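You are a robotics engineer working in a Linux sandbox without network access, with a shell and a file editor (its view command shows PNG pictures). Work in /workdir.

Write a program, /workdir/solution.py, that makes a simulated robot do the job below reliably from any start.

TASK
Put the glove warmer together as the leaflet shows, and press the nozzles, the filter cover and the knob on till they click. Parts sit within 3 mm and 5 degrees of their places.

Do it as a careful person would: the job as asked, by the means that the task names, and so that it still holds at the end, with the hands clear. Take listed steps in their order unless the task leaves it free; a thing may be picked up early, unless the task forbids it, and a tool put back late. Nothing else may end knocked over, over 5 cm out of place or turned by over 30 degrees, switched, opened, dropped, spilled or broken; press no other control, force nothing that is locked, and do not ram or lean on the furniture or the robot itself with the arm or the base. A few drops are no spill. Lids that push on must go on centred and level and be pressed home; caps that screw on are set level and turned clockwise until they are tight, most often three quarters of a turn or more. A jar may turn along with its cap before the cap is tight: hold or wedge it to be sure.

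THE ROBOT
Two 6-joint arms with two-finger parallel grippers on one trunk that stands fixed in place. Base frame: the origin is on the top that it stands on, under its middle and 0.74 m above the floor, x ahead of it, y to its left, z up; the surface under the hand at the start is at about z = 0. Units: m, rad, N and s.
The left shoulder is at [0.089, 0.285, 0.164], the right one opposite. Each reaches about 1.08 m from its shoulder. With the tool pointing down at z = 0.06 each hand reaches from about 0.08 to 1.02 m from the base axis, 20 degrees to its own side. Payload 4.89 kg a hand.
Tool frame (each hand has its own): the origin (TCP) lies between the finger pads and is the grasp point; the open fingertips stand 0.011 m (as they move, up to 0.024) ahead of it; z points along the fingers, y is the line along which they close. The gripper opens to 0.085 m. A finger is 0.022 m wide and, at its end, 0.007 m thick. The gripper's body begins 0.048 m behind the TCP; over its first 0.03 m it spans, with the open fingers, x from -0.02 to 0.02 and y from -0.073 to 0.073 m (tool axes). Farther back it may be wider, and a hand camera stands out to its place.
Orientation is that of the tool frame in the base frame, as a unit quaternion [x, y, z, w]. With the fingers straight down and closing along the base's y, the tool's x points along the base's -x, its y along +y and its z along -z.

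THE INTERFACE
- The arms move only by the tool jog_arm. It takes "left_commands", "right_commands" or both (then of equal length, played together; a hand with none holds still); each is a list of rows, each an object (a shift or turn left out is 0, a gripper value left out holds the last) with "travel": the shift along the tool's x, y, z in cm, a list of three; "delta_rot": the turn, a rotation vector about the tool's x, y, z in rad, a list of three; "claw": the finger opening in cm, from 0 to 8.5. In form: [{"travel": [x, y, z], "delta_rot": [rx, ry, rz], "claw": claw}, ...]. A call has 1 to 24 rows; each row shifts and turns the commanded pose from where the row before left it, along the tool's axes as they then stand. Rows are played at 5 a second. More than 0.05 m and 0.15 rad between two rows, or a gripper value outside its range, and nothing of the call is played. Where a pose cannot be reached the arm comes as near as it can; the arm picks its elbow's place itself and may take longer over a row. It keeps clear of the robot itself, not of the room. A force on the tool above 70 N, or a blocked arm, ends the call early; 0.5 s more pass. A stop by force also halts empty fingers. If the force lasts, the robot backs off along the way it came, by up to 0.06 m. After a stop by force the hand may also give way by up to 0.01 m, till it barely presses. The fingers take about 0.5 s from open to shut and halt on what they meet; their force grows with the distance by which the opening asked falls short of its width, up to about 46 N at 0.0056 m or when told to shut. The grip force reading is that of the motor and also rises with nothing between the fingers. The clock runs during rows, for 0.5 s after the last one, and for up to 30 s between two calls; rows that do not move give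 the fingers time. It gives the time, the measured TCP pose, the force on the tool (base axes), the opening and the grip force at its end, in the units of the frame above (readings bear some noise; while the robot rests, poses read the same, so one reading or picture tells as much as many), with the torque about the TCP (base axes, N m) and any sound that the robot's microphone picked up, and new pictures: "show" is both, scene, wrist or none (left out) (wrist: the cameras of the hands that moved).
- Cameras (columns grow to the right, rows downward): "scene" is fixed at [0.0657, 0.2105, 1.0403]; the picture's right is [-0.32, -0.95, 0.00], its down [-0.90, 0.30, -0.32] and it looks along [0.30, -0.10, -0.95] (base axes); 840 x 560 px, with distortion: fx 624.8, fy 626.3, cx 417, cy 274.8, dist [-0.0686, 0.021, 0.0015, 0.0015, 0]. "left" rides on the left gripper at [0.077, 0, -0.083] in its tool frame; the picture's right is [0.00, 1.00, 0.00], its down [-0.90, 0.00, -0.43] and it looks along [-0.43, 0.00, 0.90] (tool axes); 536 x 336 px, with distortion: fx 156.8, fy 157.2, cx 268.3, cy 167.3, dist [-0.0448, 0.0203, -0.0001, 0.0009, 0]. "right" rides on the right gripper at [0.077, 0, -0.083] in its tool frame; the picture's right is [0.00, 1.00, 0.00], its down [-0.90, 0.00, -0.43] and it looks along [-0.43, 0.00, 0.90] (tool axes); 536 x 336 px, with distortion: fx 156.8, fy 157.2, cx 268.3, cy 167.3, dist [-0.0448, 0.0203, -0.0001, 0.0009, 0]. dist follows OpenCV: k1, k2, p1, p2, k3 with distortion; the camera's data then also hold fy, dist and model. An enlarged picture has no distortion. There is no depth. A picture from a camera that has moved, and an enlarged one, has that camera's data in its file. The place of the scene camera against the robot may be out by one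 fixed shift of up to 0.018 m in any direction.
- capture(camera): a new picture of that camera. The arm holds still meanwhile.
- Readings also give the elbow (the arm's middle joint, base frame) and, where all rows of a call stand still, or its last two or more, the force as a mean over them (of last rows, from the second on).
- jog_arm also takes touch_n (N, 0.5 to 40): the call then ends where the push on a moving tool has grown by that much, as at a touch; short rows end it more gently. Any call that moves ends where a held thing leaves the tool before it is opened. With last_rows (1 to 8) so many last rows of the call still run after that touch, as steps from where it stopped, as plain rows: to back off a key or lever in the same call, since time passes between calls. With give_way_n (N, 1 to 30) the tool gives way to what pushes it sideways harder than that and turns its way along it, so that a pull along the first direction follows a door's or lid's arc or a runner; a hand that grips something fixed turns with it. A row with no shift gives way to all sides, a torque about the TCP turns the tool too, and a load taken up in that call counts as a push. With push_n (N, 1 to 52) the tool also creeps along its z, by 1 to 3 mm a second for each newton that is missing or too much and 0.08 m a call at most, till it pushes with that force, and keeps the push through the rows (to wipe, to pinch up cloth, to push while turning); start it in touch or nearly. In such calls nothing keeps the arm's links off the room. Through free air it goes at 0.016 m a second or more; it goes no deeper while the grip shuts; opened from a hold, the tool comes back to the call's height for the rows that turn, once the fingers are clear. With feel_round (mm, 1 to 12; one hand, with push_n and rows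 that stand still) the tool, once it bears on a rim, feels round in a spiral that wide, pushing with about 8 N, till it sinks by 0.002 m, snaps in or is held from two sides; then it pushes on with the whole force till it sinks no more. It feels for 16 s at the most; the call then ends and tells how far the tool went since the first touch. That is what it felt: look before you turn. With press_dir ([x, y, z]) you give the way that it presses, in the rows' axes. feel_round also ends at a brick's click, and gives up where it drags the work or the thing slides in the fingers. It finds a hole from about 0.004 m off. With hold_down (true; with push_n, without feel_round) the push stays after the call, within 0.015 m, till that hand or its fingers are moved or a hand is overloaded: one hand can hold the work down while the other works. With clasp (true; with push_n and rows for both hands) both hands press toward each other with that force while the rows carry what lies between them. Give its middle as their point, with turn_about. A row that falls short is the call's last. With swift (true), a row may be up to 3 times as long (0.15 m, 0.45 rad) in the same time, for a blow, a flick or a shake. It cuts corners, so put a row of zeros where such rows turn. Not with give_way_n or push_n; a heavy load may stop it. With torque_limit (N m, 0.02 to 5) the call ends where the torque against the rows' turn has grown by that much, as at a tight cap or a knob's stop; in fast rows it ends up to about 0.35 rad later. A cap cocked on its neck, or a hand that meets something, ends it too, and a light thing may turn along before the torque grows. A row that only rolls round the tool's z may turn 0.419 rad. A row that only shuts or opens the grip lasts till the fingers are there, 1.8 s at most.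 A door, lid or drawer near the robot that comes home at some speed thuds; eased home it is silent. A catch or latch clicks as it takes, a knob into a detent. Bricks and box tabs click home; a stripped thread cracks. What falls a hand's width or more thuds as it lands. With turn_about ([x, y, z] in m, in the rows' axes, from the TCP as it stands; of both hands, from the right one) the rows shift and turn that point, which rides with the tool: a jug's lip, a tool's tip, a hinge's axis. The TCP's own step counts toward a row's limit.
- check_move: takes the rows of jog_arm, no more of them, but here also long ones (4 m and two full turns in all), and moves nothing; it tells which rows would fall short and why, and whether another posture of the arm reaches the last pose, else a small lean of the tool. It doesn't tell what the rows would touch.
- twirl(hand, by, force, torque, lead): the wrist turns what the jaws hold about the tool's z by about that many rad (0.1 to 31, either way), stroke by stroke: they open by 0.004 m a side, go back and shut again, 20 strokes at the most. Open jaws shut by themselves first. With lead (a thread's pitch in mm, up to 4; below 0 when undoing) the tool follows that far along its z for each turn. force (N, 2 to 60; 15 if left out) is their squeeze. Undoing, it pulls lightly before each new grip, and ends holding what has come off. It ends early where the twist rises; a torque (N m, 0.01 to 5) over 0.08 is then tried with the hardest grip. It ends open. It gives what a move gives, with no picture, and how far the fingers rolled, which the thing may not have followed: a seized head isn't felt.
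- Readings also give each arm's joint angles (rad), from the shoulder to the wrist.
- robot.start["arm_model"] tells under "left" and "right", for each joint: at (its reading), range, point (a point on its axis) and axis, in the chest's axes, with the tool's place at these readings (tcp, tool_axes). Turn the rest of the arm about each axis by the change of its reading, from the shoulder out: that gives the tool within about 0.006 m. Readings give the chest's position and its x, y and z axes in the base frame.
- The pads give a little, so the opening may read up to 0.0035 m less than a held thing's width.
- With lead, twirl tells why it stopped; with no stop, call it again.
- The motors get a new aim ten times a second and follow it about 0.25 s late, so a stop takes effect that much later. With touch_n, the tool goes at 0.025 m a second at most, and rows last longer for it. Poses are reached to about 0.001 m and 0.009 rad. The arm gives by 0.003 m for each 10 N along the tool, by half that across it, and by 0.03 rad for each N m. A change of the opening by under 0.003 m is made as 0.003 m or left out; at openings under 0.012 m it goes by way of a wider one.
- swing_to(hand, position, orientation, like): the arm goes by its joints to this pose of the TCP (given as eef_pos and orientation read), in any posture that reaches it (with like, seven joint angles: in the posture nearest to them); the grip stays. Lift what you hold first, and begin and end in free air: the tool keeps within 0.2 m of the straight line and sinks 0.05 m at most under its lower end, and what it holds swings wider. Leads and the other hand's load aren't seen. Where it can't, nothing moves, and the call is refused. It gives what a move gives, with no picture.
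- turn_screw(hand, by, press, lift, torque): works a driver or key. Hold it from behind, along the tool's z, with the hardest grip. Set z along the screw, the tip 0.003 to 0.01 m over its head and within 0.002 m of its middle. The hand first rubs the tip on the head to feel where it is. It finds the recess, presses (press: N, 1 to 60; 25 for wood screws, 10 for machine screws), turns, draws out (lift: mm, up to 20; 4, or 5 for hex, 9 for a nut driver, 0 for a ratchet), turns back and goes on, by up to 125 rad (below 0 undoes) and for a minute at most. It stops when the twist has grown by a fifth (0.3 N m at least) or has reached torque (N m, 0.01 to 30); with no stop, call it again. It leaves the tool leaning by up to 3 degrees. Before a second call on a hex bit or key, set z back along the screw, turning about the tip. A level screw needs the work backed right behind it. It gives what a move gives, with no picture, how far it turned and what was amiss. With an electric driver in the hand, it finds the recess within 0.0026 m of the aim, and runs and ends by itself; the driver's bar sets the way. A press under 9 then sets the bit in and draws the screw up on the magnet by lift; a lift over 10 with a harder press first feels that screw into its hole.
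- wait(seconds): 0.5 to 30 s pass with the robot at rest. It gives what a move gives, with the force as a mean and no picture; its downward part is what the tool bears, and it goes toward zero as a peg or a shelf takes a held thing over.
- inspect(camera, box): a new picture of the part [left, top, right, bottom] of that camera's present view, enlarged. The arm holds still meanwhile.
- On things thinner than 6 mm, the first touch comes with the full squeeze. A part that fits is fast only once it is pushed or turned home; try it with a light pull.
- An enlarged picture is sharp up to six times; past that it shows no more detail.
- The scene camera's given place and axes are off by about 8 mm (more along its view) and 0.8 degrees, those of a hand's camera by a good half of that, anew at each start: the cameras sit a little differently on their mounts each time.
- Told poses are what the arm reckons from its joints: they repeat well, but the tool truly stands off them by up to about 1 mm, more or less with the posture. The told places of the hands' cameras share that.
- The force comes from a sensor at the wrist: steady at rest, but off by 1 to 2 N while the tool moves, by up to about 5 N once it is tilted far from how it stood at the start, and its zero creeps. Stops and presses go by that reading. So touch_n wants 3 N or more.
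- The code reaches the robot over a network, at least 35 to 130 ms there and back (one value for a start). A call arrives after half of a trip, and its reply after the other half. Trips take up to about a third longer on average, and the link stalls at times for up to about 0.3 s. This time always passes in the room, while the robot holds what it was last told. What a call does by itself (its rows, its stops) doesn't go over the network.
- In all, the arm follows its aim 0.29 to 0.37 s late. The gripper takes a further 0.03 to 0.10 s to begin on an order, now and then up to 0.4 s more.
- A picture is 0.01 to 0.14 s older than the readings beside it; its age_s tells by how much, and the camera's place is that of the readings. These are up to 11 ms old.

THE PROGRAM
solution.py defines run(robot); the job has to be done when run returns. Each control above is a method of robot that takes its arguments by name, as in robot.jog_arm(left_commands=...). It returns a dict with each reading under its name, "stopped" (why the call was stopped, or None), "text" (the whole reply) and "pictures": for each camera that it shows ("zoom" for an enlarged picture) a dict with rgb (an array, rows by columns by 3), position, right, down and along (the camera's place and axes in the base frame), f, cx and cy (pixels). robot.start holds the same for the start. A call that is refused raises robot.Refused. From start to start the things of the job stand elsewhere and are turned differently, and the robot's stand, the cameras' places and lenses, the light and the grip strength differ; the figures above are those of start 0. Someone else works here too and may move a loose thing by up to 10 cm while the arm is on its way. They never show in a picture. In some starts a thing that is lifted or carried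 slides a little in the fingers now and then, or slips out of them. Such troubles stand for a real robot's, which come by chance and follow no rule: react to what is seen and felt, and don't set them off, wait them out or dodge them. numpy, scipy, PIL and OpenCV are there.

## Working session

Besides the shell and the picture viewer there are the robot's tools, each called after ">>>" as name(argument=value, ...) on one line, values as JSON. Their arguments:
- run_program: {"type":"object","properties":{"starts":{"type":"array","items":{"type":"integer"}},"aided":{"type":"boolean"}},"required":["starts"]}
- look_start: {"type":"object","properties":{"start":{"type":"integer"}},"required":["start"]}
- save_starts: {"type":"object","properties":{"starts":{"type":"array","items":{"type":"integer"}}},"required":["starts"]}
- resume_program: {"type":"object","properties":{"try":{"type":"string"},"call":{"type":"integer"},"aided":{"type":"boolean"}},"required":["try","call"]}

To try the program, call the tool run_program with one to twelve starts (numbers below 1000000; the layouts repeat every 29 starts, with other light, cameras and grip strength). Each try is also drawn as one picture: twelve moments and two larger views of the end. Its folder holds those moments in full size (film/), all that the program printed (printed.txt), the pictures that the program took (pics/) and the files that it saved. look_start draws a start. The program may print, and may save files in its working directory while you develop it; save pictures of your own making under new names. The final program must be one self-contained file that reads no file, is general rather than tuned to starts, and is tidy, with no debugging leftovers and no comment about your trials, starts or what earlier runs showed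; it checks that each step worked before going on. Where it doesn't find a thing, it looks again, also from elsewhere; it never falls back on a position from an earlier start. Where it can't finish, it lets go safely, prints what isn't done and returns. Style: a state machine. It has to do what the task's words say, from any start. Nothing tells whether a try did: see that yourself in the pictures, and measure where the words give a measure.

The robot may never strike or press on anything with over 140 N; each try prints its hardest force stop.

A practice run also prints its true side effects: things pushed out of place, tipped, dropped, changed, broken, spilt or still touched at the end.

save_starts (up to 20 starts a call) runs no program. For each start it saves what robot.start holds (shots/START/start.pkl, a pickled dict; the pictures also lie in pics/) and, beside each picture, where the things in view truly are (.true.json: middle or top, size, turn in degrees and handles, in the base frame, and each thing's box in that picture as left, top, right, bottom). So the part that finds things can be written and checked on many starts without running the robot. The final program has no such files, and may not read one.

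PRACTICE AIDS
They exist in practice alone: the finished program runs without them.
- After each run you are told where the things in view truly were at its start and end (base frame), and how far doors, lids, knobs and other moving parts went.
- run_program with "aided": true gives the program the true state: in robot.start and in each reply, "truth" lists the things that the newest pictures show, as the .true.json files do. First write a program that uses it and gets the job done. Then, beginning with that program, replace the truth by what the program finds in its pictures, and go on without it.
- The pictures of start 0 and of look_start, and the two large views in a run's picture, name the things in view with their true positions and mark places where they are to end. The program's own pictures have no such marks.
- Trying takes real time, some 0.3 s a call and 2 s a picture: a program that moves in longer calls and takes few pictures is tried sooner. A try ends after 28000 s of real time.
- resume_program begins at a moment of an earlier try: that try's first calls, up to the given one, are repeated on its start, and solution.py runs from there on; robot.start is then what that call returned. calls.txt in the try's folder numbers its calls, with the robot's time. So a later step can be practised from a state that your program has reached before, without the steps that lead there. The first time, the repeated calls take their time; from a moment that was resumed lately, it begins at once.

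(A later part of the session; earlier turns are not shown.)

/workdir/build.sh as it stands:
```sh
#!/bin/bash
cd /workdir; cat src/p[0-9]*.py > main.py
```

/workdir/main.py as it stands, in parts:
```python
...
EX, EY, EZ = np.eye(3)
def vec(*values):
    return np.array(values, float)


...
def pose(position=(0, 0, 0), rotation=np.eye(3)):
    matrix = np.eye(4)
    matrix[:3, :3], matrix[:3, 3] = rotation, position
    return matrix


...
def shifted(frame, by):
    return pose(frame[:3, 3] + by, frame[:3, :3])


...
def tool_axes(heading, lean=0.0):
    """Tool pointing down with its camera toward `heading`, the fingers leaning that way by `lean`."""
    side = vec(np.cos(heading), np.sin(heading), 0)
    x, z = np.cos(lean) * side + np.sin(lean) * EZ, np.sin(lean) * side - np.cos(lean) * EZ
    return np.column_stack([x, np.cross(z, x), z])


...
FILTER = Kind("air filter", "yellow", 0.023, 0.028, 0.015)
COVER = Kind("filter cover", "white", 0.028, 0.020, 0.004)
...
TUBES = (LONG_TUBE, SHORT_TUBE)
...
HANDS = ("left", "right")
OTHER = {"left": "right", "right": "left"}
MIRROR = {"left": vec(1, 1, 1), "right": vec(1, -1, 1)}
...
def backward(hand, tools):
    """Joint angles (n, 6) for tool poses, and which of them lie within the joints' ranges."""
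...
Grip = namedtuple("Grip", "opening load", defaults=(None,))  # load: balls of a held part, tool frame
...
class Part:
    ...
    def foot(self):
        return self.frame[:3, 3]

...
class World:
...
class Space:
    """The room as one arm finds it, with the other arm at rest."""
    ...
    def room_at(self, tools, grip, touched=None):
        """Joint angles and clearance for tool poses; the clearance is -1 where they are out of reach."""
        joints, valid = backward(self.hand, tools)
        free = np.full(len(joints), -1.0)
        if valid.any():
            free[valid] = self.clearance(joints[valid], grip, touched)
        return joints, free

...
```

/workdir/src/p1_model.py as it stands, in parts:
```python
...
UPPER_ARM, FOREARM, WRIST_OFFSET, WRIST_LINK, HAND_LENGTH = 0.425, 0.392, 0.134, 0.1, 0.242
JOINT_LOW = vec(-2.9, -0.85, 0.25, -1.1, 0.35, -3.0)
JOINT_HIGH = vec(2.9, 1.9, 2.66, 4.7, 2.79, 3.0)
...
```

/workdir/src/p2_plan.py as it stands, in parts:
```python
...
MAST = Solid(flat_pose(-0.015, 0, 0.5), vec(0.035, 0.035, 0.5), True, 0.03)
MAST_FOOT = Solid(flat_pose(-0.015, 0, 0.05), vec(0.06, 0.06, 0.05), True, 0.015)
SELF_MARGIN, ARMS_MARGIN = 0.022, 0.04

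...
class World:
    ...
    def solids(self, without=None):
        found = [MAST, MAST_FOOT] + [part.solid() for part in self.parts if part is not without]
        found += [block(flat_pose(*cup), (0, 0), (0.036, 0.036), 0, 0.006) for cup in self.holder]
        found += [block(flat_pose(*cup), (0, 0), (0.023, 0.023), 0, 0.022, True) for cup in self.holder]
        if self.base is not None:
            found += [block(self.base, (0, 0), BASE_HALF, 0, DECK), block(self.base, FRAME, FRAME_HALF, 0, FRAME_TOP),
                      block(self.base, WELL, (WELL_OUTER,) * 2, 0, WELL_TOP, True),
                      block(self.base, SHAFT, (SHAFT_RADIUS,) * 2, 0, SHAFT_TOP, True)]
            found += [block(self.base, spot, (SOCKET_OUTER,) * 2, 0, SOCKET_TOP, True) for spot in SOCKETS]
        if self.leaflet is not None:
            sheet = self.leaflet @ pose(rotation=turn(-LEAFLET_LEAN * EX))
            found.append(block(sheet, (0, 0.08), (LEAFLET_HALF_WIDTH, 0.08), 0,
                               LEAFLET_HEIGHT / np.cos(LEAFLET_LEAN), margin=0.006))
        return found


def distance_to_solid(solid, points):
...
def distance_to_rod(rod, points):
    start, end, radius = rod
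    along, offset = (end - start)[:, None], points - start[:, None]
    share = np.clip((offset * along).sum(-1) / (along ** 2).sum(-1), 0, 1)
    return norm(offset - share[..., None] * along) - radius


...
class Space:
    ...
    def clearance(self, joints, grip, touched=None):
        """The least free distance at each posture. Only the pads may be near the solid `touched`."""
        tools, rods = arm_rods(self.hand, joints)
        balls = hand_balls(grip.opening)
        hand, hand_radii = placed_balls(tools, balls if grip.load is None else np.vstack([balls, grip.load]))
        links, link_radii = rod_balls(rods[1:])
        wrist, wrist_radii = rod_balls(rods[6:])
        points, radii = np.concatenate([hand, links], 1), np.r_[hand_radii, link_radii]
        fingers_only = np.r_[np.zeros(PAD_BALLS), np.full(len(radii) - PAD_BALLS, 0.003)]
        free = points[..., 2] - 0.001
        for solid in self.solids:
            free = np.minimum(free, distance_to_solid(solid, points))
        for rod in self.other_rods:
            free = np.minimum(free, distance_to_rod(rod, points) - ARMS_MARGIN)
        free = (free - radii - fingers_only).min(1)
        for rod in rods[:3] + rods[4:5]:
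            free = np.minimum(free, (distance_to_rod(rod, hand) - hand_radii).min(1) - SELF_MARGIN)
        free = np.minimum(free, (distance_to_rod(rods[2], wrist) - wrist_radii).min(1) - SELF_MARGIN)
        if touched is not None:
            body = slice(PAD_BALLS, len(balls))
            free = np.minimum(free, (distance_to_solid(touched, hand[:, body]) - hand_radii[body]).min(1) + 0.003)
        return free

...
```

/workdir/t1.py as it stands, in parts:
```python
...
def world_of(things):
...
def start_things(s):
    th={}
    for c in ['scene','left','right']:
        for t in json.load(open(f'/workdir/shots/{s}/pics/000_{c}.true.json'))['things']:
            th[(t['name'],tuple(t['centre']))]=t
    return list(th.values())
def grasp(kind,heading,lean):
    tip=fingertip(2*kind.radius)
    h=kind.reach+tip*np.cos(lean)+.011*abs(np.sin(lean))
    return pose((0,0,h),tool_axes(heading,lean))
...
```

View /workdir/start0/pics/000_scene.png

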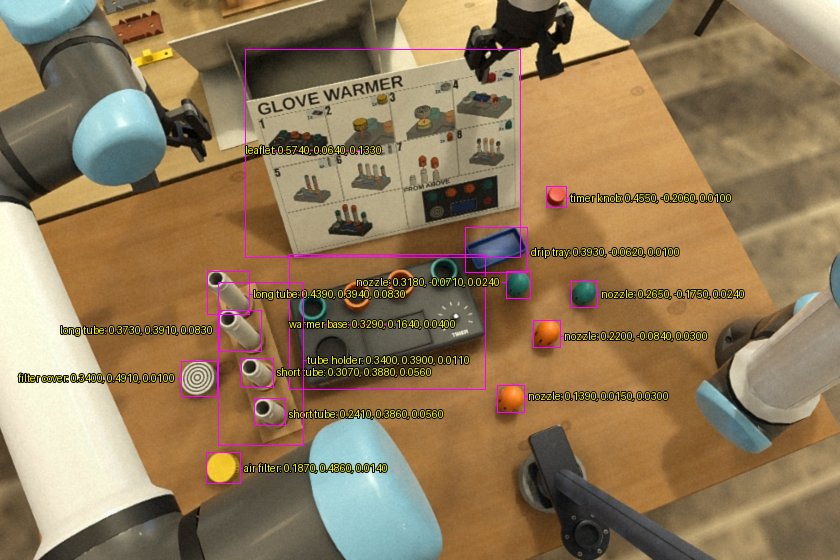

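```bash
cd /workdir; cat ba.py dev.py mont.py; ls runs/010_start4 runs/009_start4; ls w | head -80; cat runs/010_start*/printed.txt | grep -v '^$' | head -40
```

```text
import pickle,cv2,sys
from kin import *
from scipy.ndimage import map_coordinates, gaussian_filter1d
from scipy.optimize import least_squares
S=pickle.load(open(sys.argv[1],'rb'))
S=[s for s in S if s['tag']=='base']
b=[t for t in S[0]['truth'] if t['name']=='warmer base'][0]
par=dict(bx=b['centre'][0],by=b['centre'][1],yaw=np.radians(b['yaw']),tx=0,ty=0,tz=0,rx=0,ry=0,rz=0,
  s1=.0375,s2=.1125,sy=.044,ro=.0215,ri=.0165,zt=.079,zb=.055,zf=.055,zi=.0775,kx=.11,ky=-.034,t0=.022,t1=.029,kz=.068,kr=.003,
  wx=-.104,wy=-.035,wr=.0245,wz=.065,fx=.008,fy=-.036,fa=.052,fb=.027,fz=.06)
for i in range(len(S)//4):
    for a in 'xyz': par[f'v{i}{a}']=0
names=list(par); x0=A([par[k] for k in names],float)
sig=A([1e-9 if k in('zt',) else .0004 if k[0]=='v' or k in('bx','by') else .01 if k in('yaw','rx','ry','rz') else .01 for k in names])
def cam(i,p):
    pic=S[i]['pic']; Rc=A([pic['right'],pic['down'],pic['along']]).T
    return pic['position']+Rc@[p['tx'],p['ty'],p['tz']]+[p[f'v{i//4}{a}'] for a in 'xyz'],Rc@Rot.from_rotvec([p['rx'],p['ry'],p['rz']]).as_matrix()
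def proj(i,p,L):
    C,Rc=cam(i,p); pic=S[i]['pic']
    P=L@rot(UP,p['yaw']).T+[p['bx'],p['by'],0]; v=(P-C)@Rc
    return v[:,:2]/v[:,2:]*pic['f']+[pic['cx'],pic['cy']]
an=np.arange(48)*2*np.pi/48; U=np.c_[np.cos(an),np.sin(an),0*an]
def model(p):
    L=[];N=[];K=[]
    def circ(x,y,z,r,k,sg=1): L.append([x,y,z]+r*U);N.append(U*sg);K.extend([k]*48)
    for j,x in enumerate([-p['s2'],-p['s1'],p['s1'],p['s2']]):
        circ(x,p['sy'],p['zt'],p['ro'],('top',j)); circ(x,p['sy'],p['zb'],p['ro'],('bot',j))
        circ(x,p['sy'],p['zi'],p['ri'],('in',j),-1); circ(x,p['sy'],p['zf'],p['ri'],('fl',j),-1)
    circ(p['kx'],p['ky'],p['kz'],p['kr'],('shaft',0))
    circ(p['wx'],p['wy'],p['wz'],p['wr'],('well',0),-1)
    for a in np.radians(np.arange(-30,211,30)):
        u=A([np.cos(a),np.sin(a),0]);t=np.cross(UP,u);c=A([p['kx'],p['ky'],p['zb']])
        for r in (.0235,.0255,.0275):
            L.append([c+r*u]);N.append([t]);K.append(('tick',0))
        L.append([c+p['t0']*u,c+p['t1']*u]);N.append([-u,u]);K.extend([('tend',0)]*2)
    for t in np.linspace(-.85,.85,12):
        for sg in (-1,1):
            L.append([[p['fx']+sg*p['fa'],p['fy']+t*.025,p['fz']],[p['fx']+t*.05,p['fy']+sg*p['fb'],p['fz']]]);N.append([[-sg,0,0],[0,-sg,0]]);K.extend([('frame',0)]*2)
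    return np.vstack(L),np.vstack(N),K
def match(i,p,rad):
    L,N,K=model(p); pic=S[i]['pic']; im=pic['rgb'].astype('f4')
    uv=proj(i,p,L); T=np.cross(N,UP); t=proj(i,p,L+1e-4*T)-uv; t/=np.linalg.norm(t,axis=1)[:,None]; n=t[:,::-1]*[1,-1]
    n*=np.sign(((proj(i,p,L+1e-4*N)-uv)*n).sum(1))[:,None]
    C,_=cam(i,p); Cl=(C-[p['bx'],p['by'],0])@rot(UP,p['yaw']); face=((Cl-L)*N).sum(1)
    ss=np.arange(-rad,rad+.01,.25); Q=uv[:,None]+ss[None,:,None]*n[:,None]
    pr=np.stack([sum(map_coordinates(im[...,c],[Q[...,1]+o*t[:,1:],Q[...,0]+o*t[:,:1]],order=1) for o in(-1,0,1))/3 for c in range(3)],-1)
    out=[]
    for k,(kind,j) in enumerate(K):
        if not(5<uv[k,0]<530 and 5<uv[k,1]<326): continue
        v=pr[k].mean(1) if kind in('tick','tend','shaft','well','frame') else pr[k,:,0] if j in(1,2) else pr[k,:,1]
        if kind=='top' and face[k]>0 or kind=='bot' and face[k]<0 or kind=='in' and face[k]>0 or kind=='fl' and face[k]<0: continue
        if kind in('well','frame') and face[k]<0.02: continue
        if kind in('in','fl'):
            c=A([[-p['s2'],-p['s1'],p['s1'],p['s2']][j],p['sy']]); z=p['zf'] if kind=='in' else p['zi']
            h=L[k]+(Cl-L[k])*(z-L[k,2])/(Cl[2]-L[k,2])
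            if np.linalg.norm(h[:2]-c)>p['ri']-.001: continue
        g=gaussian_filter1d(v,3)-v.min() if kind=='tick' else -gaussian_filter1d(v,3,order=1)*4
        m=g.argmax()
        if m in(0,len(g)-1) or g[m]<(2.5 if kind in('well','frame') else 8): continue
        d=ss[m]+.25*.5*(g[m-1]-g[m+1])/(g[m-1]-2*g[m]+g[m+1])
        out.append((k,*(uv[k]+d*n[k]),*n[k]))
    return A(out)
x=x0.copy()
for rad in (12,8,5,4,3,2.5):
    p=dict(zip(names,x)); M=[match(i,p,rad) for i in range(len(S))]
    def res(y):
        p=dict(zip(names,x0+y*sig)); L=model(p)[0]
        r=np.concatenate([((proj(i,p,L[m[:,0].astype(int)])-m[:,1:3])*m[:,3:]).sum(1) for i,m in enumerate(M) if len(m)])
        s=rad/6
        return np.r_[np.sign(r)*np.sqrt(np.log1p((r/s)**2))*s/.8,y]
    o=least_squares(res,(x-x0)/sig,max_nfev=12); x=x0+o.x*sig
    print(rad,sum(map(len,M)),np.median(abs(o.fun))*.8)
p=dict(zip(names,x)); print({k:round(float(v)*1000,2) for k,v in p.items()})
ims=[]
for i in (1,3,5,7,21,26):
    im=cv2.resize(S[i]['pic']['rgb'][...,::-1],None,fx=1.6,fy=1.6); im=(255*(im/255.)**.7).astype('u1')
    uv=proj(i,p,model(p)[0])
    for k in M[i][:,0].astype(int): cv2.circle(im,tuple(((uv[k]+.5)*1.6-.5).round().astype(int)),1,(255,0,255),-1)
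    ims.append(im)
from mont import mont; mont(ims,2,'w/a.png')
import numpy as np, pickle, re, sys, cv2
from kin import *
def rows(p,R,way,split=True,step=0.045):
    out=[]
    for q,S in way:
        rv=Rot.from_matrix(R.T@S).as_rotvec()
        n=max(1,int(np.ceil(max(np.linalg.norm(q-p)/step,np.linalg.norm(rv)/0.14)))) if split else 1
        d=(q-p)/n
        for i in range(n):
            out.append(dict(travel=list(100*R.T@d),delta_rot=list(rv/n)))
            R=R@Rot.from_rotvec(rv/n).as_matrix()
        p=q
    return out
class Rig:
    def __init__(s,robot): s.robot=robot; s.r=robot.start; s.shots=[]
    def pose(s,h): return np.array(s.r[h+'_eef_pos']),Rot.from_quat(s.r[h+'_orientation']).as_matrix()
    def mv(s,h,way,step=0.045,**kw):
        rs=rows(*s.pose(h),[(A(p,float),R) for p,R in way],step=step)
        for i in range(0,len(rs),24):
            s.r=s.robot.jog_arm(**{h+'_commands':rs[i:i+24]},**kw)
            if s.r['stopped']: print('STOP',s.r['stopped']); break
    def grip(s,h,w,n=3): s.r=s.robot.jog_arm(**{h+'_commands':[dict(claw=w*100)]*n})
    def look(s,h,c=None,rad=.05,tag=''):
        if c is None: a=s.robot.inspect(camera=h,box=[0,0,536,336])
        else:
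            p,R=s.pose(h); cam=s.robot.start['pictures'][h]
            C=p+R@[.077,0,-.083]; Rc=R@A([[0,1,0],[-.903,0,-.429],[-.429,0,.903]]).T
            v=Rc.T@(A(c)-C); u=v[:2]/v[2]*157+[268,167]; k=np.linalg.norm(v)/v[2]; hh=min(167,max(28,rad/v[2]*157*k)); ww=hh*1.6
            u=np.clip(u,[ww,hh],[536-ww,336-hh])
            a=s.robot.inspect(camera=h,box=[int(u[0]-ww),int(u[1]-hh),int(u[0]+ww),int(u[1]+hh)])
        s.shots.append(dict(tag=tag,hand=h,pose=s.pose(h),pic=a['pictures']['zoom'],truth=a.get('truth'),gap=s.r[h+'_finger_gap']))
    def save(s): pickle.dump(s.shots,open('shots.pkl','wb'))
import sys,cv2,numpy as np
def mont(files,cols,out,scale=1.0):
    ims=[cv2.imread(f) if isinstance(f,str) else f for f in files]
    ims=[cv2.resize(i,None,fx=scale,fy=scale,interpolation=cv2.INTER_AREA if scale<1 else cv2.INTER_CUBIC) for i in ims]
    h=max(i.shape[0] for i in ims);w=max(i.shape[1] for i in ims)
    rows=(len(ims)+cols-1)//cols
    M=np.zeros((rows*h,cols*w,3),np.uint8)
    for k,i in enumerate(ims):
        M[k//cols*h:k//cols*h+i.shape[0],k%cols*w:k%cols*w+i.shape[1]]=i
    cv2.imwrite(out,M)
if __name__=='__main__':
    mont(sys.argv[4:],int(sys.argv[2]),sys.argv[1],float(sys.argv[3]))
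runs/009_start4:
calls.txt
film
film.png
pics
printed.txt
shots.pkl
solution.py

runs/010_start4:
calls.txt
film
film.png
pics
printed.txt
solution.py
a.png
b.png
[([0.174, 0.386, 0.056], 0), ([0.24, 0.379, 0.056], 0)]
q2 0.4 perp 0.0602 along 0.1026 [([0.184, 0.404, 0.056], 30)] [-0.754  0.398]
[([0.26, 0.346, 0.056], 0), ([0.326, 0.346, 0.056], 0)]
q2 0.4 perp 0.0015 along 0.2132 [([0.26, 0.346, 0.056], 0)] [-1.213  0.396]
q2 0 perp 0.0015 along 0.2132 [([0.26, 0.346, 0.056], 0)] [-1.216 -0.002]
q2 -0.4 perp 0.0015 along 0.2132 [([0.26, 0.346, 0.056], 0)] [-1.218 -0.396]
q2 -0.75 perp 0.0015 along 0.2132 [([0.26, 0.346, 0.056], 0)] [-1.22  -0.752]
[([0.215, 0.386, 0.056], 0), ([0.281, 0.381, 0.056], 0)]
q2 0.4 perp 0.0692 along 0.1428 [([0.222, 0.392, 0.057], 11)] [-0.908  0.394]
[([0.239, 0.374, 0.056], 0), ([0.305, 0.38, 0.056], 0)]
q2 0.4 perp 0.0572 along 0.1758 [([0.251, 0.381, 0.058], 19)] [-1.004  0.403]
```

```bash
cd /workdir; python3 - <<'E'
import re
p='src/p2_plan.py'; s=open(p).read()
s=s.replace("""        for rod in self.other_rods:
            free = np.minimum(free, distance_to_rod(rod, points) - ARMS_MARGIN)
        free = (free - radii - fingers_only).min(1)
""","""        for rod in self.other_rods:
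            free = np.minimum(free, distance_to_rod(rod, points) - ARMS_MARGIN)
        free = (free - radii - fingers_only).min(1)
        for solid in self.solids[len(FIXTURES):]:
            free = np.minimum(free, distance_to_solid(solid, rods[2][0]) - SHOULDER_BULGE)
""")
s=s.replace("SELF_MARGIN, ARMS_MARGIN = 0.022, 0.04","FIXTURES = [MAST, MAST_FOOT]\nSELF_MARGIN, ARMS_MARGIN = 0.022, 0.04")
s=s.replace("found = [MAST, MAST_FOOT] + [","found = FIXTURES + [")
open(p,'w').write(s)
p='src/p1_model.py'; s=open(p).read()
s=s.replace("JOINT_LOW =","SHOULDER_BULGE = 0.082  # radius of the housing at the root of the upper arm\nJOINT_LOW =")
open(p,'w').write(s)
E
./build.sh; time python3 t1.py
```

```text
{'left': array([[-0.21093575,  0.35202088,  0.96329636,  1.31531724,  1.57079633,
        -0.21093575]]), 'right': array([[-0.21093575,  0.35202088,  0.96329636,  1.31531724,  1.57079633,
        -0.21093575]])}
0 filter  left -99@  0 -99@  0 -99@  0  17@280  18@280  16@290 right -99@  0 -53@240 -21@250  -4@250  -5@250 -31@220
0 short   left -99@  0  13@250  13@250  14@210  15@240  17@240 right -95@  0 -41@230   3@280  14@240  15@230  17@250
1 filter  left -99@  0  10@250  19@230  19@280  18@260   8@300 right -99@  0 -24@190   7@220   4@230 -16@190 -41@200
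1 short   left -99@  0   8@230  13@270  14@190  15@290  17@290 right -99@  0 -48@240   2@230   6@220  15@260  17@230
2 filter  left -99@  0 -99@  0 -99@  0   5@290   8@290   8@290 right -74@  0 -43@260 -20@260 -23@210 -27@210 -33@210
2 short   left -99@  0 -30@280  13@230  14@290  15@240  17@240 right -99@  0 -62@240  -6@230   7@270  15@250  17@250
3 filter  left -99@  0 -99@  0  11@250  15@250  16@260   6@250 right -67@  0 -36@240 -13@230   3@230 -17@230 -41@190
3 short   left -99@  0  -1@240  13@270  14@290  15@270  17@240 right -99@  0 -50@230  -3@230  -1@230  15@270  17@260
4 filter  left -99@  0 -99@  0  16@260  19@260  18@270  10@290 right -99@  0 -43@210 -14@230   8@240 -16@240 -36@210
4 short   left -99@  0 -99@  0  13@210  14@270  15@260  17@280 right -99@  0 -60@240  -5@240   9@280  15@260  17@260
5 filter  left -99@  0 -99@  0 -18@260   4@230  10@230   3@240 right -99@  0 -51@200 -18@220  -5@220 -14@220 -36@190
5 short   left -99@  0 -99@  0  -8@220   7@230   8@240   9@240 right -99@  0 -89@230 -33@240 -17@260 -14@270 -15@270
6 short   left -99@  0 -99@  0  13@210  14@210  15@230  17@260 right -99@  0 -70@240 -13@230  -3@240  10@270   6@260
7 filter  left -99@  0 -99@  0  16@230  19@230  18@240   5@260 right -99@  0 -33@200   0@220   2@220 -20@180 -35@190
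7 short   left -99@  0 -99@  0  13@220  14@190  15@280  17@280 right -99@  0 -59@230  -6@230  -4@230  13@270  13@260
8 filter  left -99@  0  11@240  19@210  19@260  18@230  17@260 right -99@  0 -33@160   6@200   2@200 -13@160 -35@180
8 short   left -99@  0  13@220  13@270  14@300  15@270  17@250 right -93@  0 -38@230   5@220  14@260  15@250  17@260
9 filter  left -99@  0 -99@  0   4@290  19@280  18@290  17@290 right -99@  0 -41@250 -17@260   6@270 -12@270 -33@240
9 short   left -99@  0 -99@  0  13@230  14@260  15@270  17@250 right -99@  0 -65@240  -9@230  -1@240  14@270  10@260
10 filter  left -99@  0 -99@  0   2@240  11@240   9@250  13@250 right -60@  0 -32@240  -4@240  13@240  -3@240 -37@200
10 short   left -99@  0   1@220  13@220  14@210  15@230  17@250 right -99@  0 -51@230 -30@210 -29@210 -10@270   6@270
11 filter  left -99@  0  19@240  19@230  19@260  18@280  17@280 right -99@  0  -6@190   8@200  -4@210 -19@140 -38@180
11 short   left -99@  0  13@250  13@290  14@240  15@270  17@270 right -72@  0 -17@230  13@220  14@240  15@250  17@250
12 filter  left -99@  0  17@240  19@240  19@250  18@270   2@300 right -99@  0   5@210  16@230  -3@230 -15@230 -21@230
12 short   left -99@  0 -15@250  13@250  14@280  15@280  17@280 right -99@  0 -55@240 -11@230 -10@230   8@280  13@270
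13 short   left -99@  0 -99@  0  13@220  14@200  15@240  17@280 right -99@  0 -60@240 -31@230 -29@230 -11@290  -1@280
14 filter  left   4@  0  19@280  19@280  19@300  18@290  17@320 right -99@  0   2@200  -4@240 -11@250 -15@250 -25@250
14 short   left -99@  0 -99@  0  13@230  14@250  15@250  17@240 right -99@  0 -60@240  -4@230  -1@230  15@270  14@260
15 filter  left -99@  0 -14@240  11@210  15@220  17@230   1@260 right -99@  0 -99@  0   3@200   8@210 -22@210 -25@210
15 short   left -99@  0 -99@  0   6@210  14@230  15@240  17@230 right -99@  0 -78@230 -22@240 -16@240  -3@270  -7@260
16 filter  left -99@  0 -10@300  15@270  11@290  11@290   1@280 right -99@  0 -16@250   5@260 -15@260 -25@210 -35@240
16 short   left -99@  0 -99@  0  11@210  14@220  15@240  17@240 right -99@  0 -73@230 -18@240 -16@240  -0@270  -3@260
17 filter  left -99@  0  12@240  19@250  19@260  18@240  16@270 right -99@  0 -35@160  -3@190  -5@200 -19@170 -40@170
17 short   left -99@  0  10@240  13@280  14@230  15@230  17@290 right -99@  0 -52@230  -2@230  14@270  15@260  17@230
18 short   left -99@  0  13@240  13@290  14@240  15@280  17@230 right -81@  0 -26@240  11@230  14@210  15@240  17@260
19 filter  left -99@  0 -99@  0  10@280  14@280  18@290  17@290 right -99@  0 -35@260  -8@270   7@270  -6@280 -28@280
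19 short   left -99@  0 -99@  0 -13@240   3@250   5@250   5@250 right -99@  0 -88@  0 -36@240 -14@270 -15@270 -16@270
20 filter  left -99@  0 -99@  0 -99@  0  19@270  18@270  17@270 right -99@  0 -54@240 -29@240 -13@240 -10@240 -14@240
20 short   left -99@  0  13@260  13@300  14@320  15@240  17@300 right -68@  0 -12@240  13@210  14@260  15@230  17@260
21 filter  left -99@  0 -99@  0 -99@  0  -5@240  11@230  11@230 right -99@  0 -53@220 -27@220 -10@220 -11@220 -24@220
21 short   left -99@  0 -99@  0  13@230  14@250  15@250  17@270 right -99@  0 -65@240 -11@240  -9@240   5@270   7@270
22 filter  left -99@  0 -99@  0  10@280  19@280  18@290  17@280 right -99@  0 -42@240 -11@260   3@260 -19@260 -39@230
22 short   left -99@  0 -99@  0  13@220  14@250  15@280  17@280 right -99@  0 -68@240 -11@240   2@250  13@270  12@270
23 filter  left -99@  0  19@310  19@ 20  19@310  18@330  17@  0 right -99@  0   3@220 -12@240 -31@240 -20@250 -32@250
23 short   left -99@  0  13@200  13@340  14@260  15@260  17@270 right -63@  0 -11@250  13@270  14@230  15@260  17@250
24 filter  left -99@  0 -99@  0  11@270  16@280  18@280   3@310 right -99@  0 -45@220 -12@250   7@260 -18@220 -38@230
24 short   left -99@  0 -99@  0  13@250  14@270  15@220  17@270 right -99@  0 -65@240  -9@240   1@240  15@270  14@270
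25 filter  left -99@  0 -99@  0 -10@290  17@260  17@270  17@270 right -99@  0 -56@220 -25@240 -11@240 -13@220 -25@220
25 short   left -99@  0  13@220  13@270  14@250  15@290  17@290 right -95@  0 -39@230   4@220   7@220  15@250  17@250
26 filter  left -99@  0  -6@320  19@280  19@280  18@280  13@310 right -99@  0 -36@220  -1@250  -0@250 -12@260 -39@230
26 short   left -99@  0  -9@260  13@230  14@290  15@260  17@280 right -99@  0 -58@240  -5@230   9@270  15@240  17@250
27 filter  left -99@  0 -99@  0 -99@  0 -16@250  -9@240  -7@250 right -99@  0 -54@230 -22@240  -5@240  -9@240 -30@200
27 short   left -99@  0 -99@  0  -4@200  10@210  12@220  12@220 right -99@  0 -87@230 -42@240 -40@230 -24@270 -24@260
28 filter  left -99@  0 -23@280   2@230  11@230  12@240  17@240 right -99@  0 -33@190   4@220  -1@220 -25@170 -33@220
28 short   left -99@  0 -99@  0  -2@210  11@230  13@230  13@230 right -99@  0 -85@240 -30@240 -23@250 -12@270 -15@260
real	0m7.872s
user	0m7.921s
sys	0m0.068s
```

```bash
cd /workdir; cat > t2.py <<'E'
from t1 import *
import main
park={h:backward(h,pose(vec(.7,.42,.42)*MIRROR[h],tool_axes(np.pi)))[0] for h in HANDS}
for s in (27,2,5,21,10):
    w=world_of(start_things(s))
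    print(s,[(p.kind.name,p.foot[:2]) for p in w.parts if p.kind in TUBES+(FILTER,COVER)])
    part=[p for p in w.parts if p.kind is FILTER][0]
    H=np.radians(np.arange(0,360,4))
    for wo in [None]+[p for p in w.parts if p.kind in TUBES+(COVER,)]:
      w2=World(w.base,w.leaflet,w.holder,[p for p in w.parts if p is not wo])
      out=''
      for hand in HANDS:
        sp=Space(hand,w2.solids(part),park[OTHER[hand]])
        out+=' '+hand
        for lean in (30,35,40,45,50,55,60,65,70):
            T=[part.frame@grasp(part.kind,h,np.radians(lean)) for h in H]
            g=Grip(2*part.kind.radius+.014)
            f=np.minimum(sp.room_at(T,g,part.solid())[1],sp.room_at([shifted(t,.03*EZ) for t in T],g)[1])
            out+=f' {max(-99,f.max()*1000):3.0f}@{np.degrees(H[f.argmax()]):3.0f}'
      print(wo and wo.kind.name[:5],out)
E
python3 t2.py
```

```text
27 [('short tube', array([0.169, 0.356])), ('long tube', array([0.363, 0.395])), ('long tube', array([0.298, 0.382])), ('short tube', array([0.233, 0.369])), ('air filter', array([0.186, 0.482])), ('filter cover', array([0.38 , 0.494]))]
None  left -99@  0 -24@312 -15@248  -5@236  -7@244  -7@244  -6@248  -4@348  -3@352 right -22@240 -13@240  -5@240  -4@240  -9@240 -29@200 -30@200 -37@200 -37@236
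short  left -99@  0   2@268  18@252  17@252  17@252  17@256  17@256  12@268   2@268 right -22@240 -13@240  -5@240  -4@240  -9@240 -29@200 -30@200 -37@200 -37@236
long   left -99@  0 -24@312 -15@248  -5@236  -1@236   0@236   1@240   3@240   2@240 right -22@240 -13@240  -5@240  -4@240  -4@240  -6@236  -6@236  -6@236  -6@236
long   left -99@  0 -24@312 -15@248  -5@236  -7@244  -7@244  -6@248  -4@348  -3@352 right -22@240 -13@240  -5@240  -4@240  -9@240 -13@212 -12@212 -23@216 -36@220
short  left -99@  0 -24@312 -15@248  -5@236  -7@244  -7@244  -6@248  -2@344   2@348 right -22@240 -13@240  -5@240  -4@240  -9@240 -26@196 -28@200 -37@200 -37@236
filte  left -99@  0 -24@312 -15@248  -5@236  -7@244  -7@244  -6@248  -4@348  -3@352 right -22@240 -13@240  -5@240  -4@240  -9@240 -29@200 -30@200 -37@200 -37@236
2 [('short tube', array([0.217, 0.392])), ('long tube', array([0.415, 0.388])), ('long tube', array([0.349, 0.389])), ('short tube', array([0.283, 0.39 ])), ('air filter', array([0.202, 0.467])), ('filter cover', array([0.444, 0.499]))]
None  left -99@  0   5@292   8@292  10@292  11@292  11@292  11@296  10@296   2@300 right -19@260 -21@256 -19@216 -19@256 -17@256 -19@256 -34@212 -43@216 -48@232
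short  left -99@  0  12@288  14@304  15@316  17@324  17@328  16@332  12@320   2@300 right -13@260  -7@256   2@256  -7@256 -17@204 -19@200 -34@212 -43@216 -48@232
long   left -99@  0   5@292   8@292  10@292  11@292  11@292  11@296  10@296   2@300 right -19@260 -21@256 -19@216 -19@256 -17@256 -18@256 -29@252 -29@252 -29@252
long   left -99@  0   5@292   8@292  10@292  11@292  11@292  11@296  10@296   2@300 right -19@260 -21@256 -19@216 -19@256 -17@256 -19@256 -33@240 -33@240 -33@240
short  left -99@  0   5@292   8@292  10@292  11@292  11@292  11@296  10@296   2@300 right -19@260 -21@228 -17@220 -19@256 -17@256 -19@256 -24@216 -27@224 -31@228
filte  left -99@  0   5@292   8@292  10@292  11@292  11@292  11@296  10@296   2@300 right -19@260 -21@256 -19@216 -19@256 -17@256 -19@256 -34@212 -43@216 -48@232
5 [('short tube', array([0.176, 0.38 ])), ('long tube', array([0.374, 0.389])), ('long tube', array([0.308, 0.386])), ('short tube', array([0.242, 0.383])), ('air filter', array([0.204, 0.513])), ('filter cover', array([0.343, 0.489]))]
None  left -15@252  -6@240   5@228   9@228  10@232  10@236   4@244  -0@252  -0@  4 right -18@220 -11@220  -0@224   5@224 -11@224 -27@184 -37@188 -44@184 -44@208
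short  left  14@252  18@248  18@232  17@260  17@252  17@264  17@264  12@268   2@264 right -18@220 -11@220  -0@224   5@224 -11@224 -27@184 -37@188 -44@184 -44@208
long   left -15@252  -6@240   5@228   9@228  10@232  11@232   6@228   2@224  -0@  4 right -18@220 -11@220  -0@224   5@224  -6@224 -10@224  -6@220   1@224  -0@220
long   left -15@252  -6@240   5@228   9@228  10@232  10@236   4@244  -0@252  -0@  4 right -18@220 -11@220  -0@224   5@224  -6@200  -9@196 -19@200 -36@204 -44@208
short  left -15@252  -6@240   5@228   9@228  10@232  10@236   4@244  -0@252  -0@  4 right -18@220 -11@220  -0@224   5@224 -11@224 -20@184 -34@180 -44@184 -44@208
filte  left -15@252  -6@240   5@228   9@228  10@232  10@236  11@236  11@240   2@236 right -18@220 -11@220  -0@224   5@224 -11@224 -27@184 -37@188 -44@184 -44@208
21 [('short tube', array([0.202, 0.37 ])), ('long tube', array([0.4  , 0.368])), ('long tube', array([0.334, 0.368])), ('short tube', array([0.268, 0.369])), ('air filter', array([0.18 , 0.482])), ('filter cover', array([0.395, 0.47 ]))]
None  left -99@  0 -21@260  -2@236   9@224  10@228  12@232  12@232  12@236   2@236 right -26@220 -18@220 -10@220 -10@220 -10@220 -15@220 -24@220 -36@216 -36@216
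short  left -99@  0   1@260  18@244  17@260  17@244  17@244  17@268  12@268   2@236 right -26@220 -18@220 -10@220 -10@220 -10@220 -15@220 -24@220 -36@216 -36@216
long   left -99@  0 -21@260  -2@236   9@224  10@228  12@232  12@232  12@236   2@224 right -26@220 -18@220 -10@220 -10@220 -10@220 -15@220 -24@220 -33@208 -28@212
long   left -99@  0 -21@260  -2@236   9@224  10@228  12@232  12@232  12@236   2@236 right -26@220 -18@220 -10@220 -10@220 -10@220 -11@220 -14@220 -28@196 -30@200
short  left -99@  0 -21@260  -2@236   9@224  10@228  12@232  12@232  12@236   2@236 right -26@220 -18@220 -10@220 -10@220 -10@220 -15@220 -24@220 -36@216 -36@216
filte  left -99@  0 -21@260  -2@236   9@224  10@228  12@232  12@232  12@236   2@236 right -26@220 -18@220 -10@220 -10@220 -10@220 -15@220 -24@220 -36@216 -36@216
10 [('short tube', array([0.204, 0.335])), ('long tube', array([0.399, 0.367])), ('long tube', array([0.334, 0.356])), ('short tube', array([0.269, 0.346])), ('air filter', array([0.226, 0.469])), ('filter cover', array([0.458, 0.494]))]
None  left   2@240  13@228  14@236  13@240  11@244  13@248  13@248  12@252   2@260 right  -4@240   6@240  13@240  13@240  -3@240 -25@236 -33@196 -40@216 -37@216
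short  left  18@280  18@284  18@276  17@276  17@288  17@292  17@268  12@264   2@260 right  -4@240   6@240  13@240  13@240  -3@240 -25@236 -33@196 -40@216 -37@216
long   left   2@240  13@228  14@236  15@240  17@240  17@240  17@240  12@244   2@260 right  -4@240   6@240  13@240  17@240  11@240  -1@236  -1@236   3@236   1@232
long   left   2@240  15@228  17@220  13@240  11@244  13@248  13@248  12@252   2@260 right  -4@240   6@240  13@240  13@240  -0@208  -5@208  -8@208 -22@212 -33@216
short  left   2@240  13@228  14@236  13@240  11@244  13@248  13@248  12@252   2@260 right  -4@240   6@240  13@240  13@240  -3@240 -15@188 -30@196 -40@216 -37@216
filte  left   2@240  13@228  14@236  13@240  11@244  13@248  13@248  12@252   2@260 right  -4@240   6@240  13@240  13@240  -3@240 -25@236 -33@196 -40@216 -37@216
```

```bash
cd /workdir; cat > solution.py <<'E'
import sys
sys.path.insert(0,'/workdir')
from aided import run
E
```

```text
(no output)
```

>>> run_program(starts=[4], aided=true)

```text
start 4: the program ran to its end; ended at 434 s after 261 calls; force stops 0; side effects: none; picture: runs/011_start4/film.png
truly, at the start (base frame, m): warmer base middle [0.261, 0.149, 0.04], turned -79.0 degrees; short tube middle [0.215, 0.386, 0.056], turned -94.0 degrees; long tube middle [0.413, 0.371, 0.083], turned -94.0 degrees; long tube middle [0.347, 0.376, 0.083], turned -94.0 degrees; short tube middle [0.281, 0.381, 0.056], turned -94.0 degrees; air filter middle [0.232, 0.515, 0.014], turned -91.0 degrees; drip tray middle [0.419, -0.068, 0.01], turned -92.0 degrees; nozzle middle [0.111, -0.095, 0.024], turned -122.0 degrees; nozzle middle [0.191, -0.056, 0.03], turned -62.0 degrees; nozzle middle [0.312, -0.141, 0.03], turned -90.0 degrees; nozzle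 middle [0.291, -0.072, 0.024], turned -77.0 degrees; filter cover middle [0.37, 0.519, 0.01], turned -68.0 degrees; timer knob middle [0.484, -0.132, 0.01], turned -111.0 degrees; leaflet middle [0.569, 0.142, 0.133], turned -89.0 degrees; tube holder middle [0.314, 0.379, 0.011], turned -94.0 degrees; leaflet middle [0.851, 0.15, 0.133], turned 90.0 degrees
truly, at the end (base frame, m): warmer base middle [0.262, 0.149, 0.04], turned -79.0 degrees; short tube middle [0.282, 0.266, 0.105], turned -55.0 degrees; long tube middle [0.309, 0.121, 0.132], turned -137.0 degrees; long tube middle [0.295, 0.193, 0.132], turned -138.0 degrees; short tube middle [0.322, 0.048, 0.105], turned -156.0 degrees; drip tray middle [0.227, 0.134, 0.065], turned -79.0 degrees; nozzle middle [0.323, 0.048, 0.164], turned -126.0 degrees; nozzle middle [0.309, 0.121, 0.225], turned -58.0 degrees; nozzle middle [0.295, 0.193, 0.225], turned -58.0 degrees; nozzle middle [0.282, 0.266, 0.164], turned -6.0 degrees; filter cover middle [0.208, 0.241, 0.079], turned -128.0 degrees; timer knob middle [0.247, 0.037, 0.068], turned -74.0 degrees
 0.2  4.8] [-0.2 -0.5  4.4] [-0.03, 0.02, -0.02] 0.0376
   press [-0.4 -0.2  3.6] [-0.3 -0.9  9.8] [-0.08, -0.08, -0.01] 0.0376
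   press [-0.3 -0.1  2.6] [ 0.4 -1.5 13.7] [-0.03, 0.01, -0.03] 0.0376
   press [-0.3  0.   1.8] [-0.4 -2.5 19.2] [-0.06, 0.01, -0.02] 0.0376
   press [-0.1  0.2  0.8] [-1.5 -3.8 24.3] [-0.05, -0.01, -0.01] 0.0376
   >> 412.2 None {'heard': 'snap'}
   press [ 0.2  0.1 -3.1] [-1.2 -3.4 22.8] [-0.11, 0.14, -0.02] 0.0376
   press [ 0.2  0.1 -3.2] [-1.9 -4.4 29.2] [-0.21, 0.23, -0.02] 0.0376
   press [ 0.5  0.4 -3.3] [-2.4 -5.1 36.2] [-0.19, 0.15, -0.01] 0.0376
   press [ 0.3  0.4 -8.5] [ 0.6 -4.3 31.9] [0.02, 0.06, -0.08] 0.0372
   press [ 0.4  0.5 -8.5] [-0.5 -5.5 37.5] [-0.07, 0.1, -0.04] 0.0372
   press [ 0.5  0.7 -8.6] [-1.3 -6.4 42.7] [-0.09, 0.15, -0.03] 0.0372
   press [  1.    1.1 -15.8] [-1.1 -1.6 33.9] [-0.08, 0.06, -0.09] 0.0372
   relax [  1.    1.1 -15.8] [-0.9 -1.2 33.1] [-0.13, 0.04, -0.04] 0.0372
  placed [-0.      0.0006] [0.14, 0.188] 0 -126.0
```

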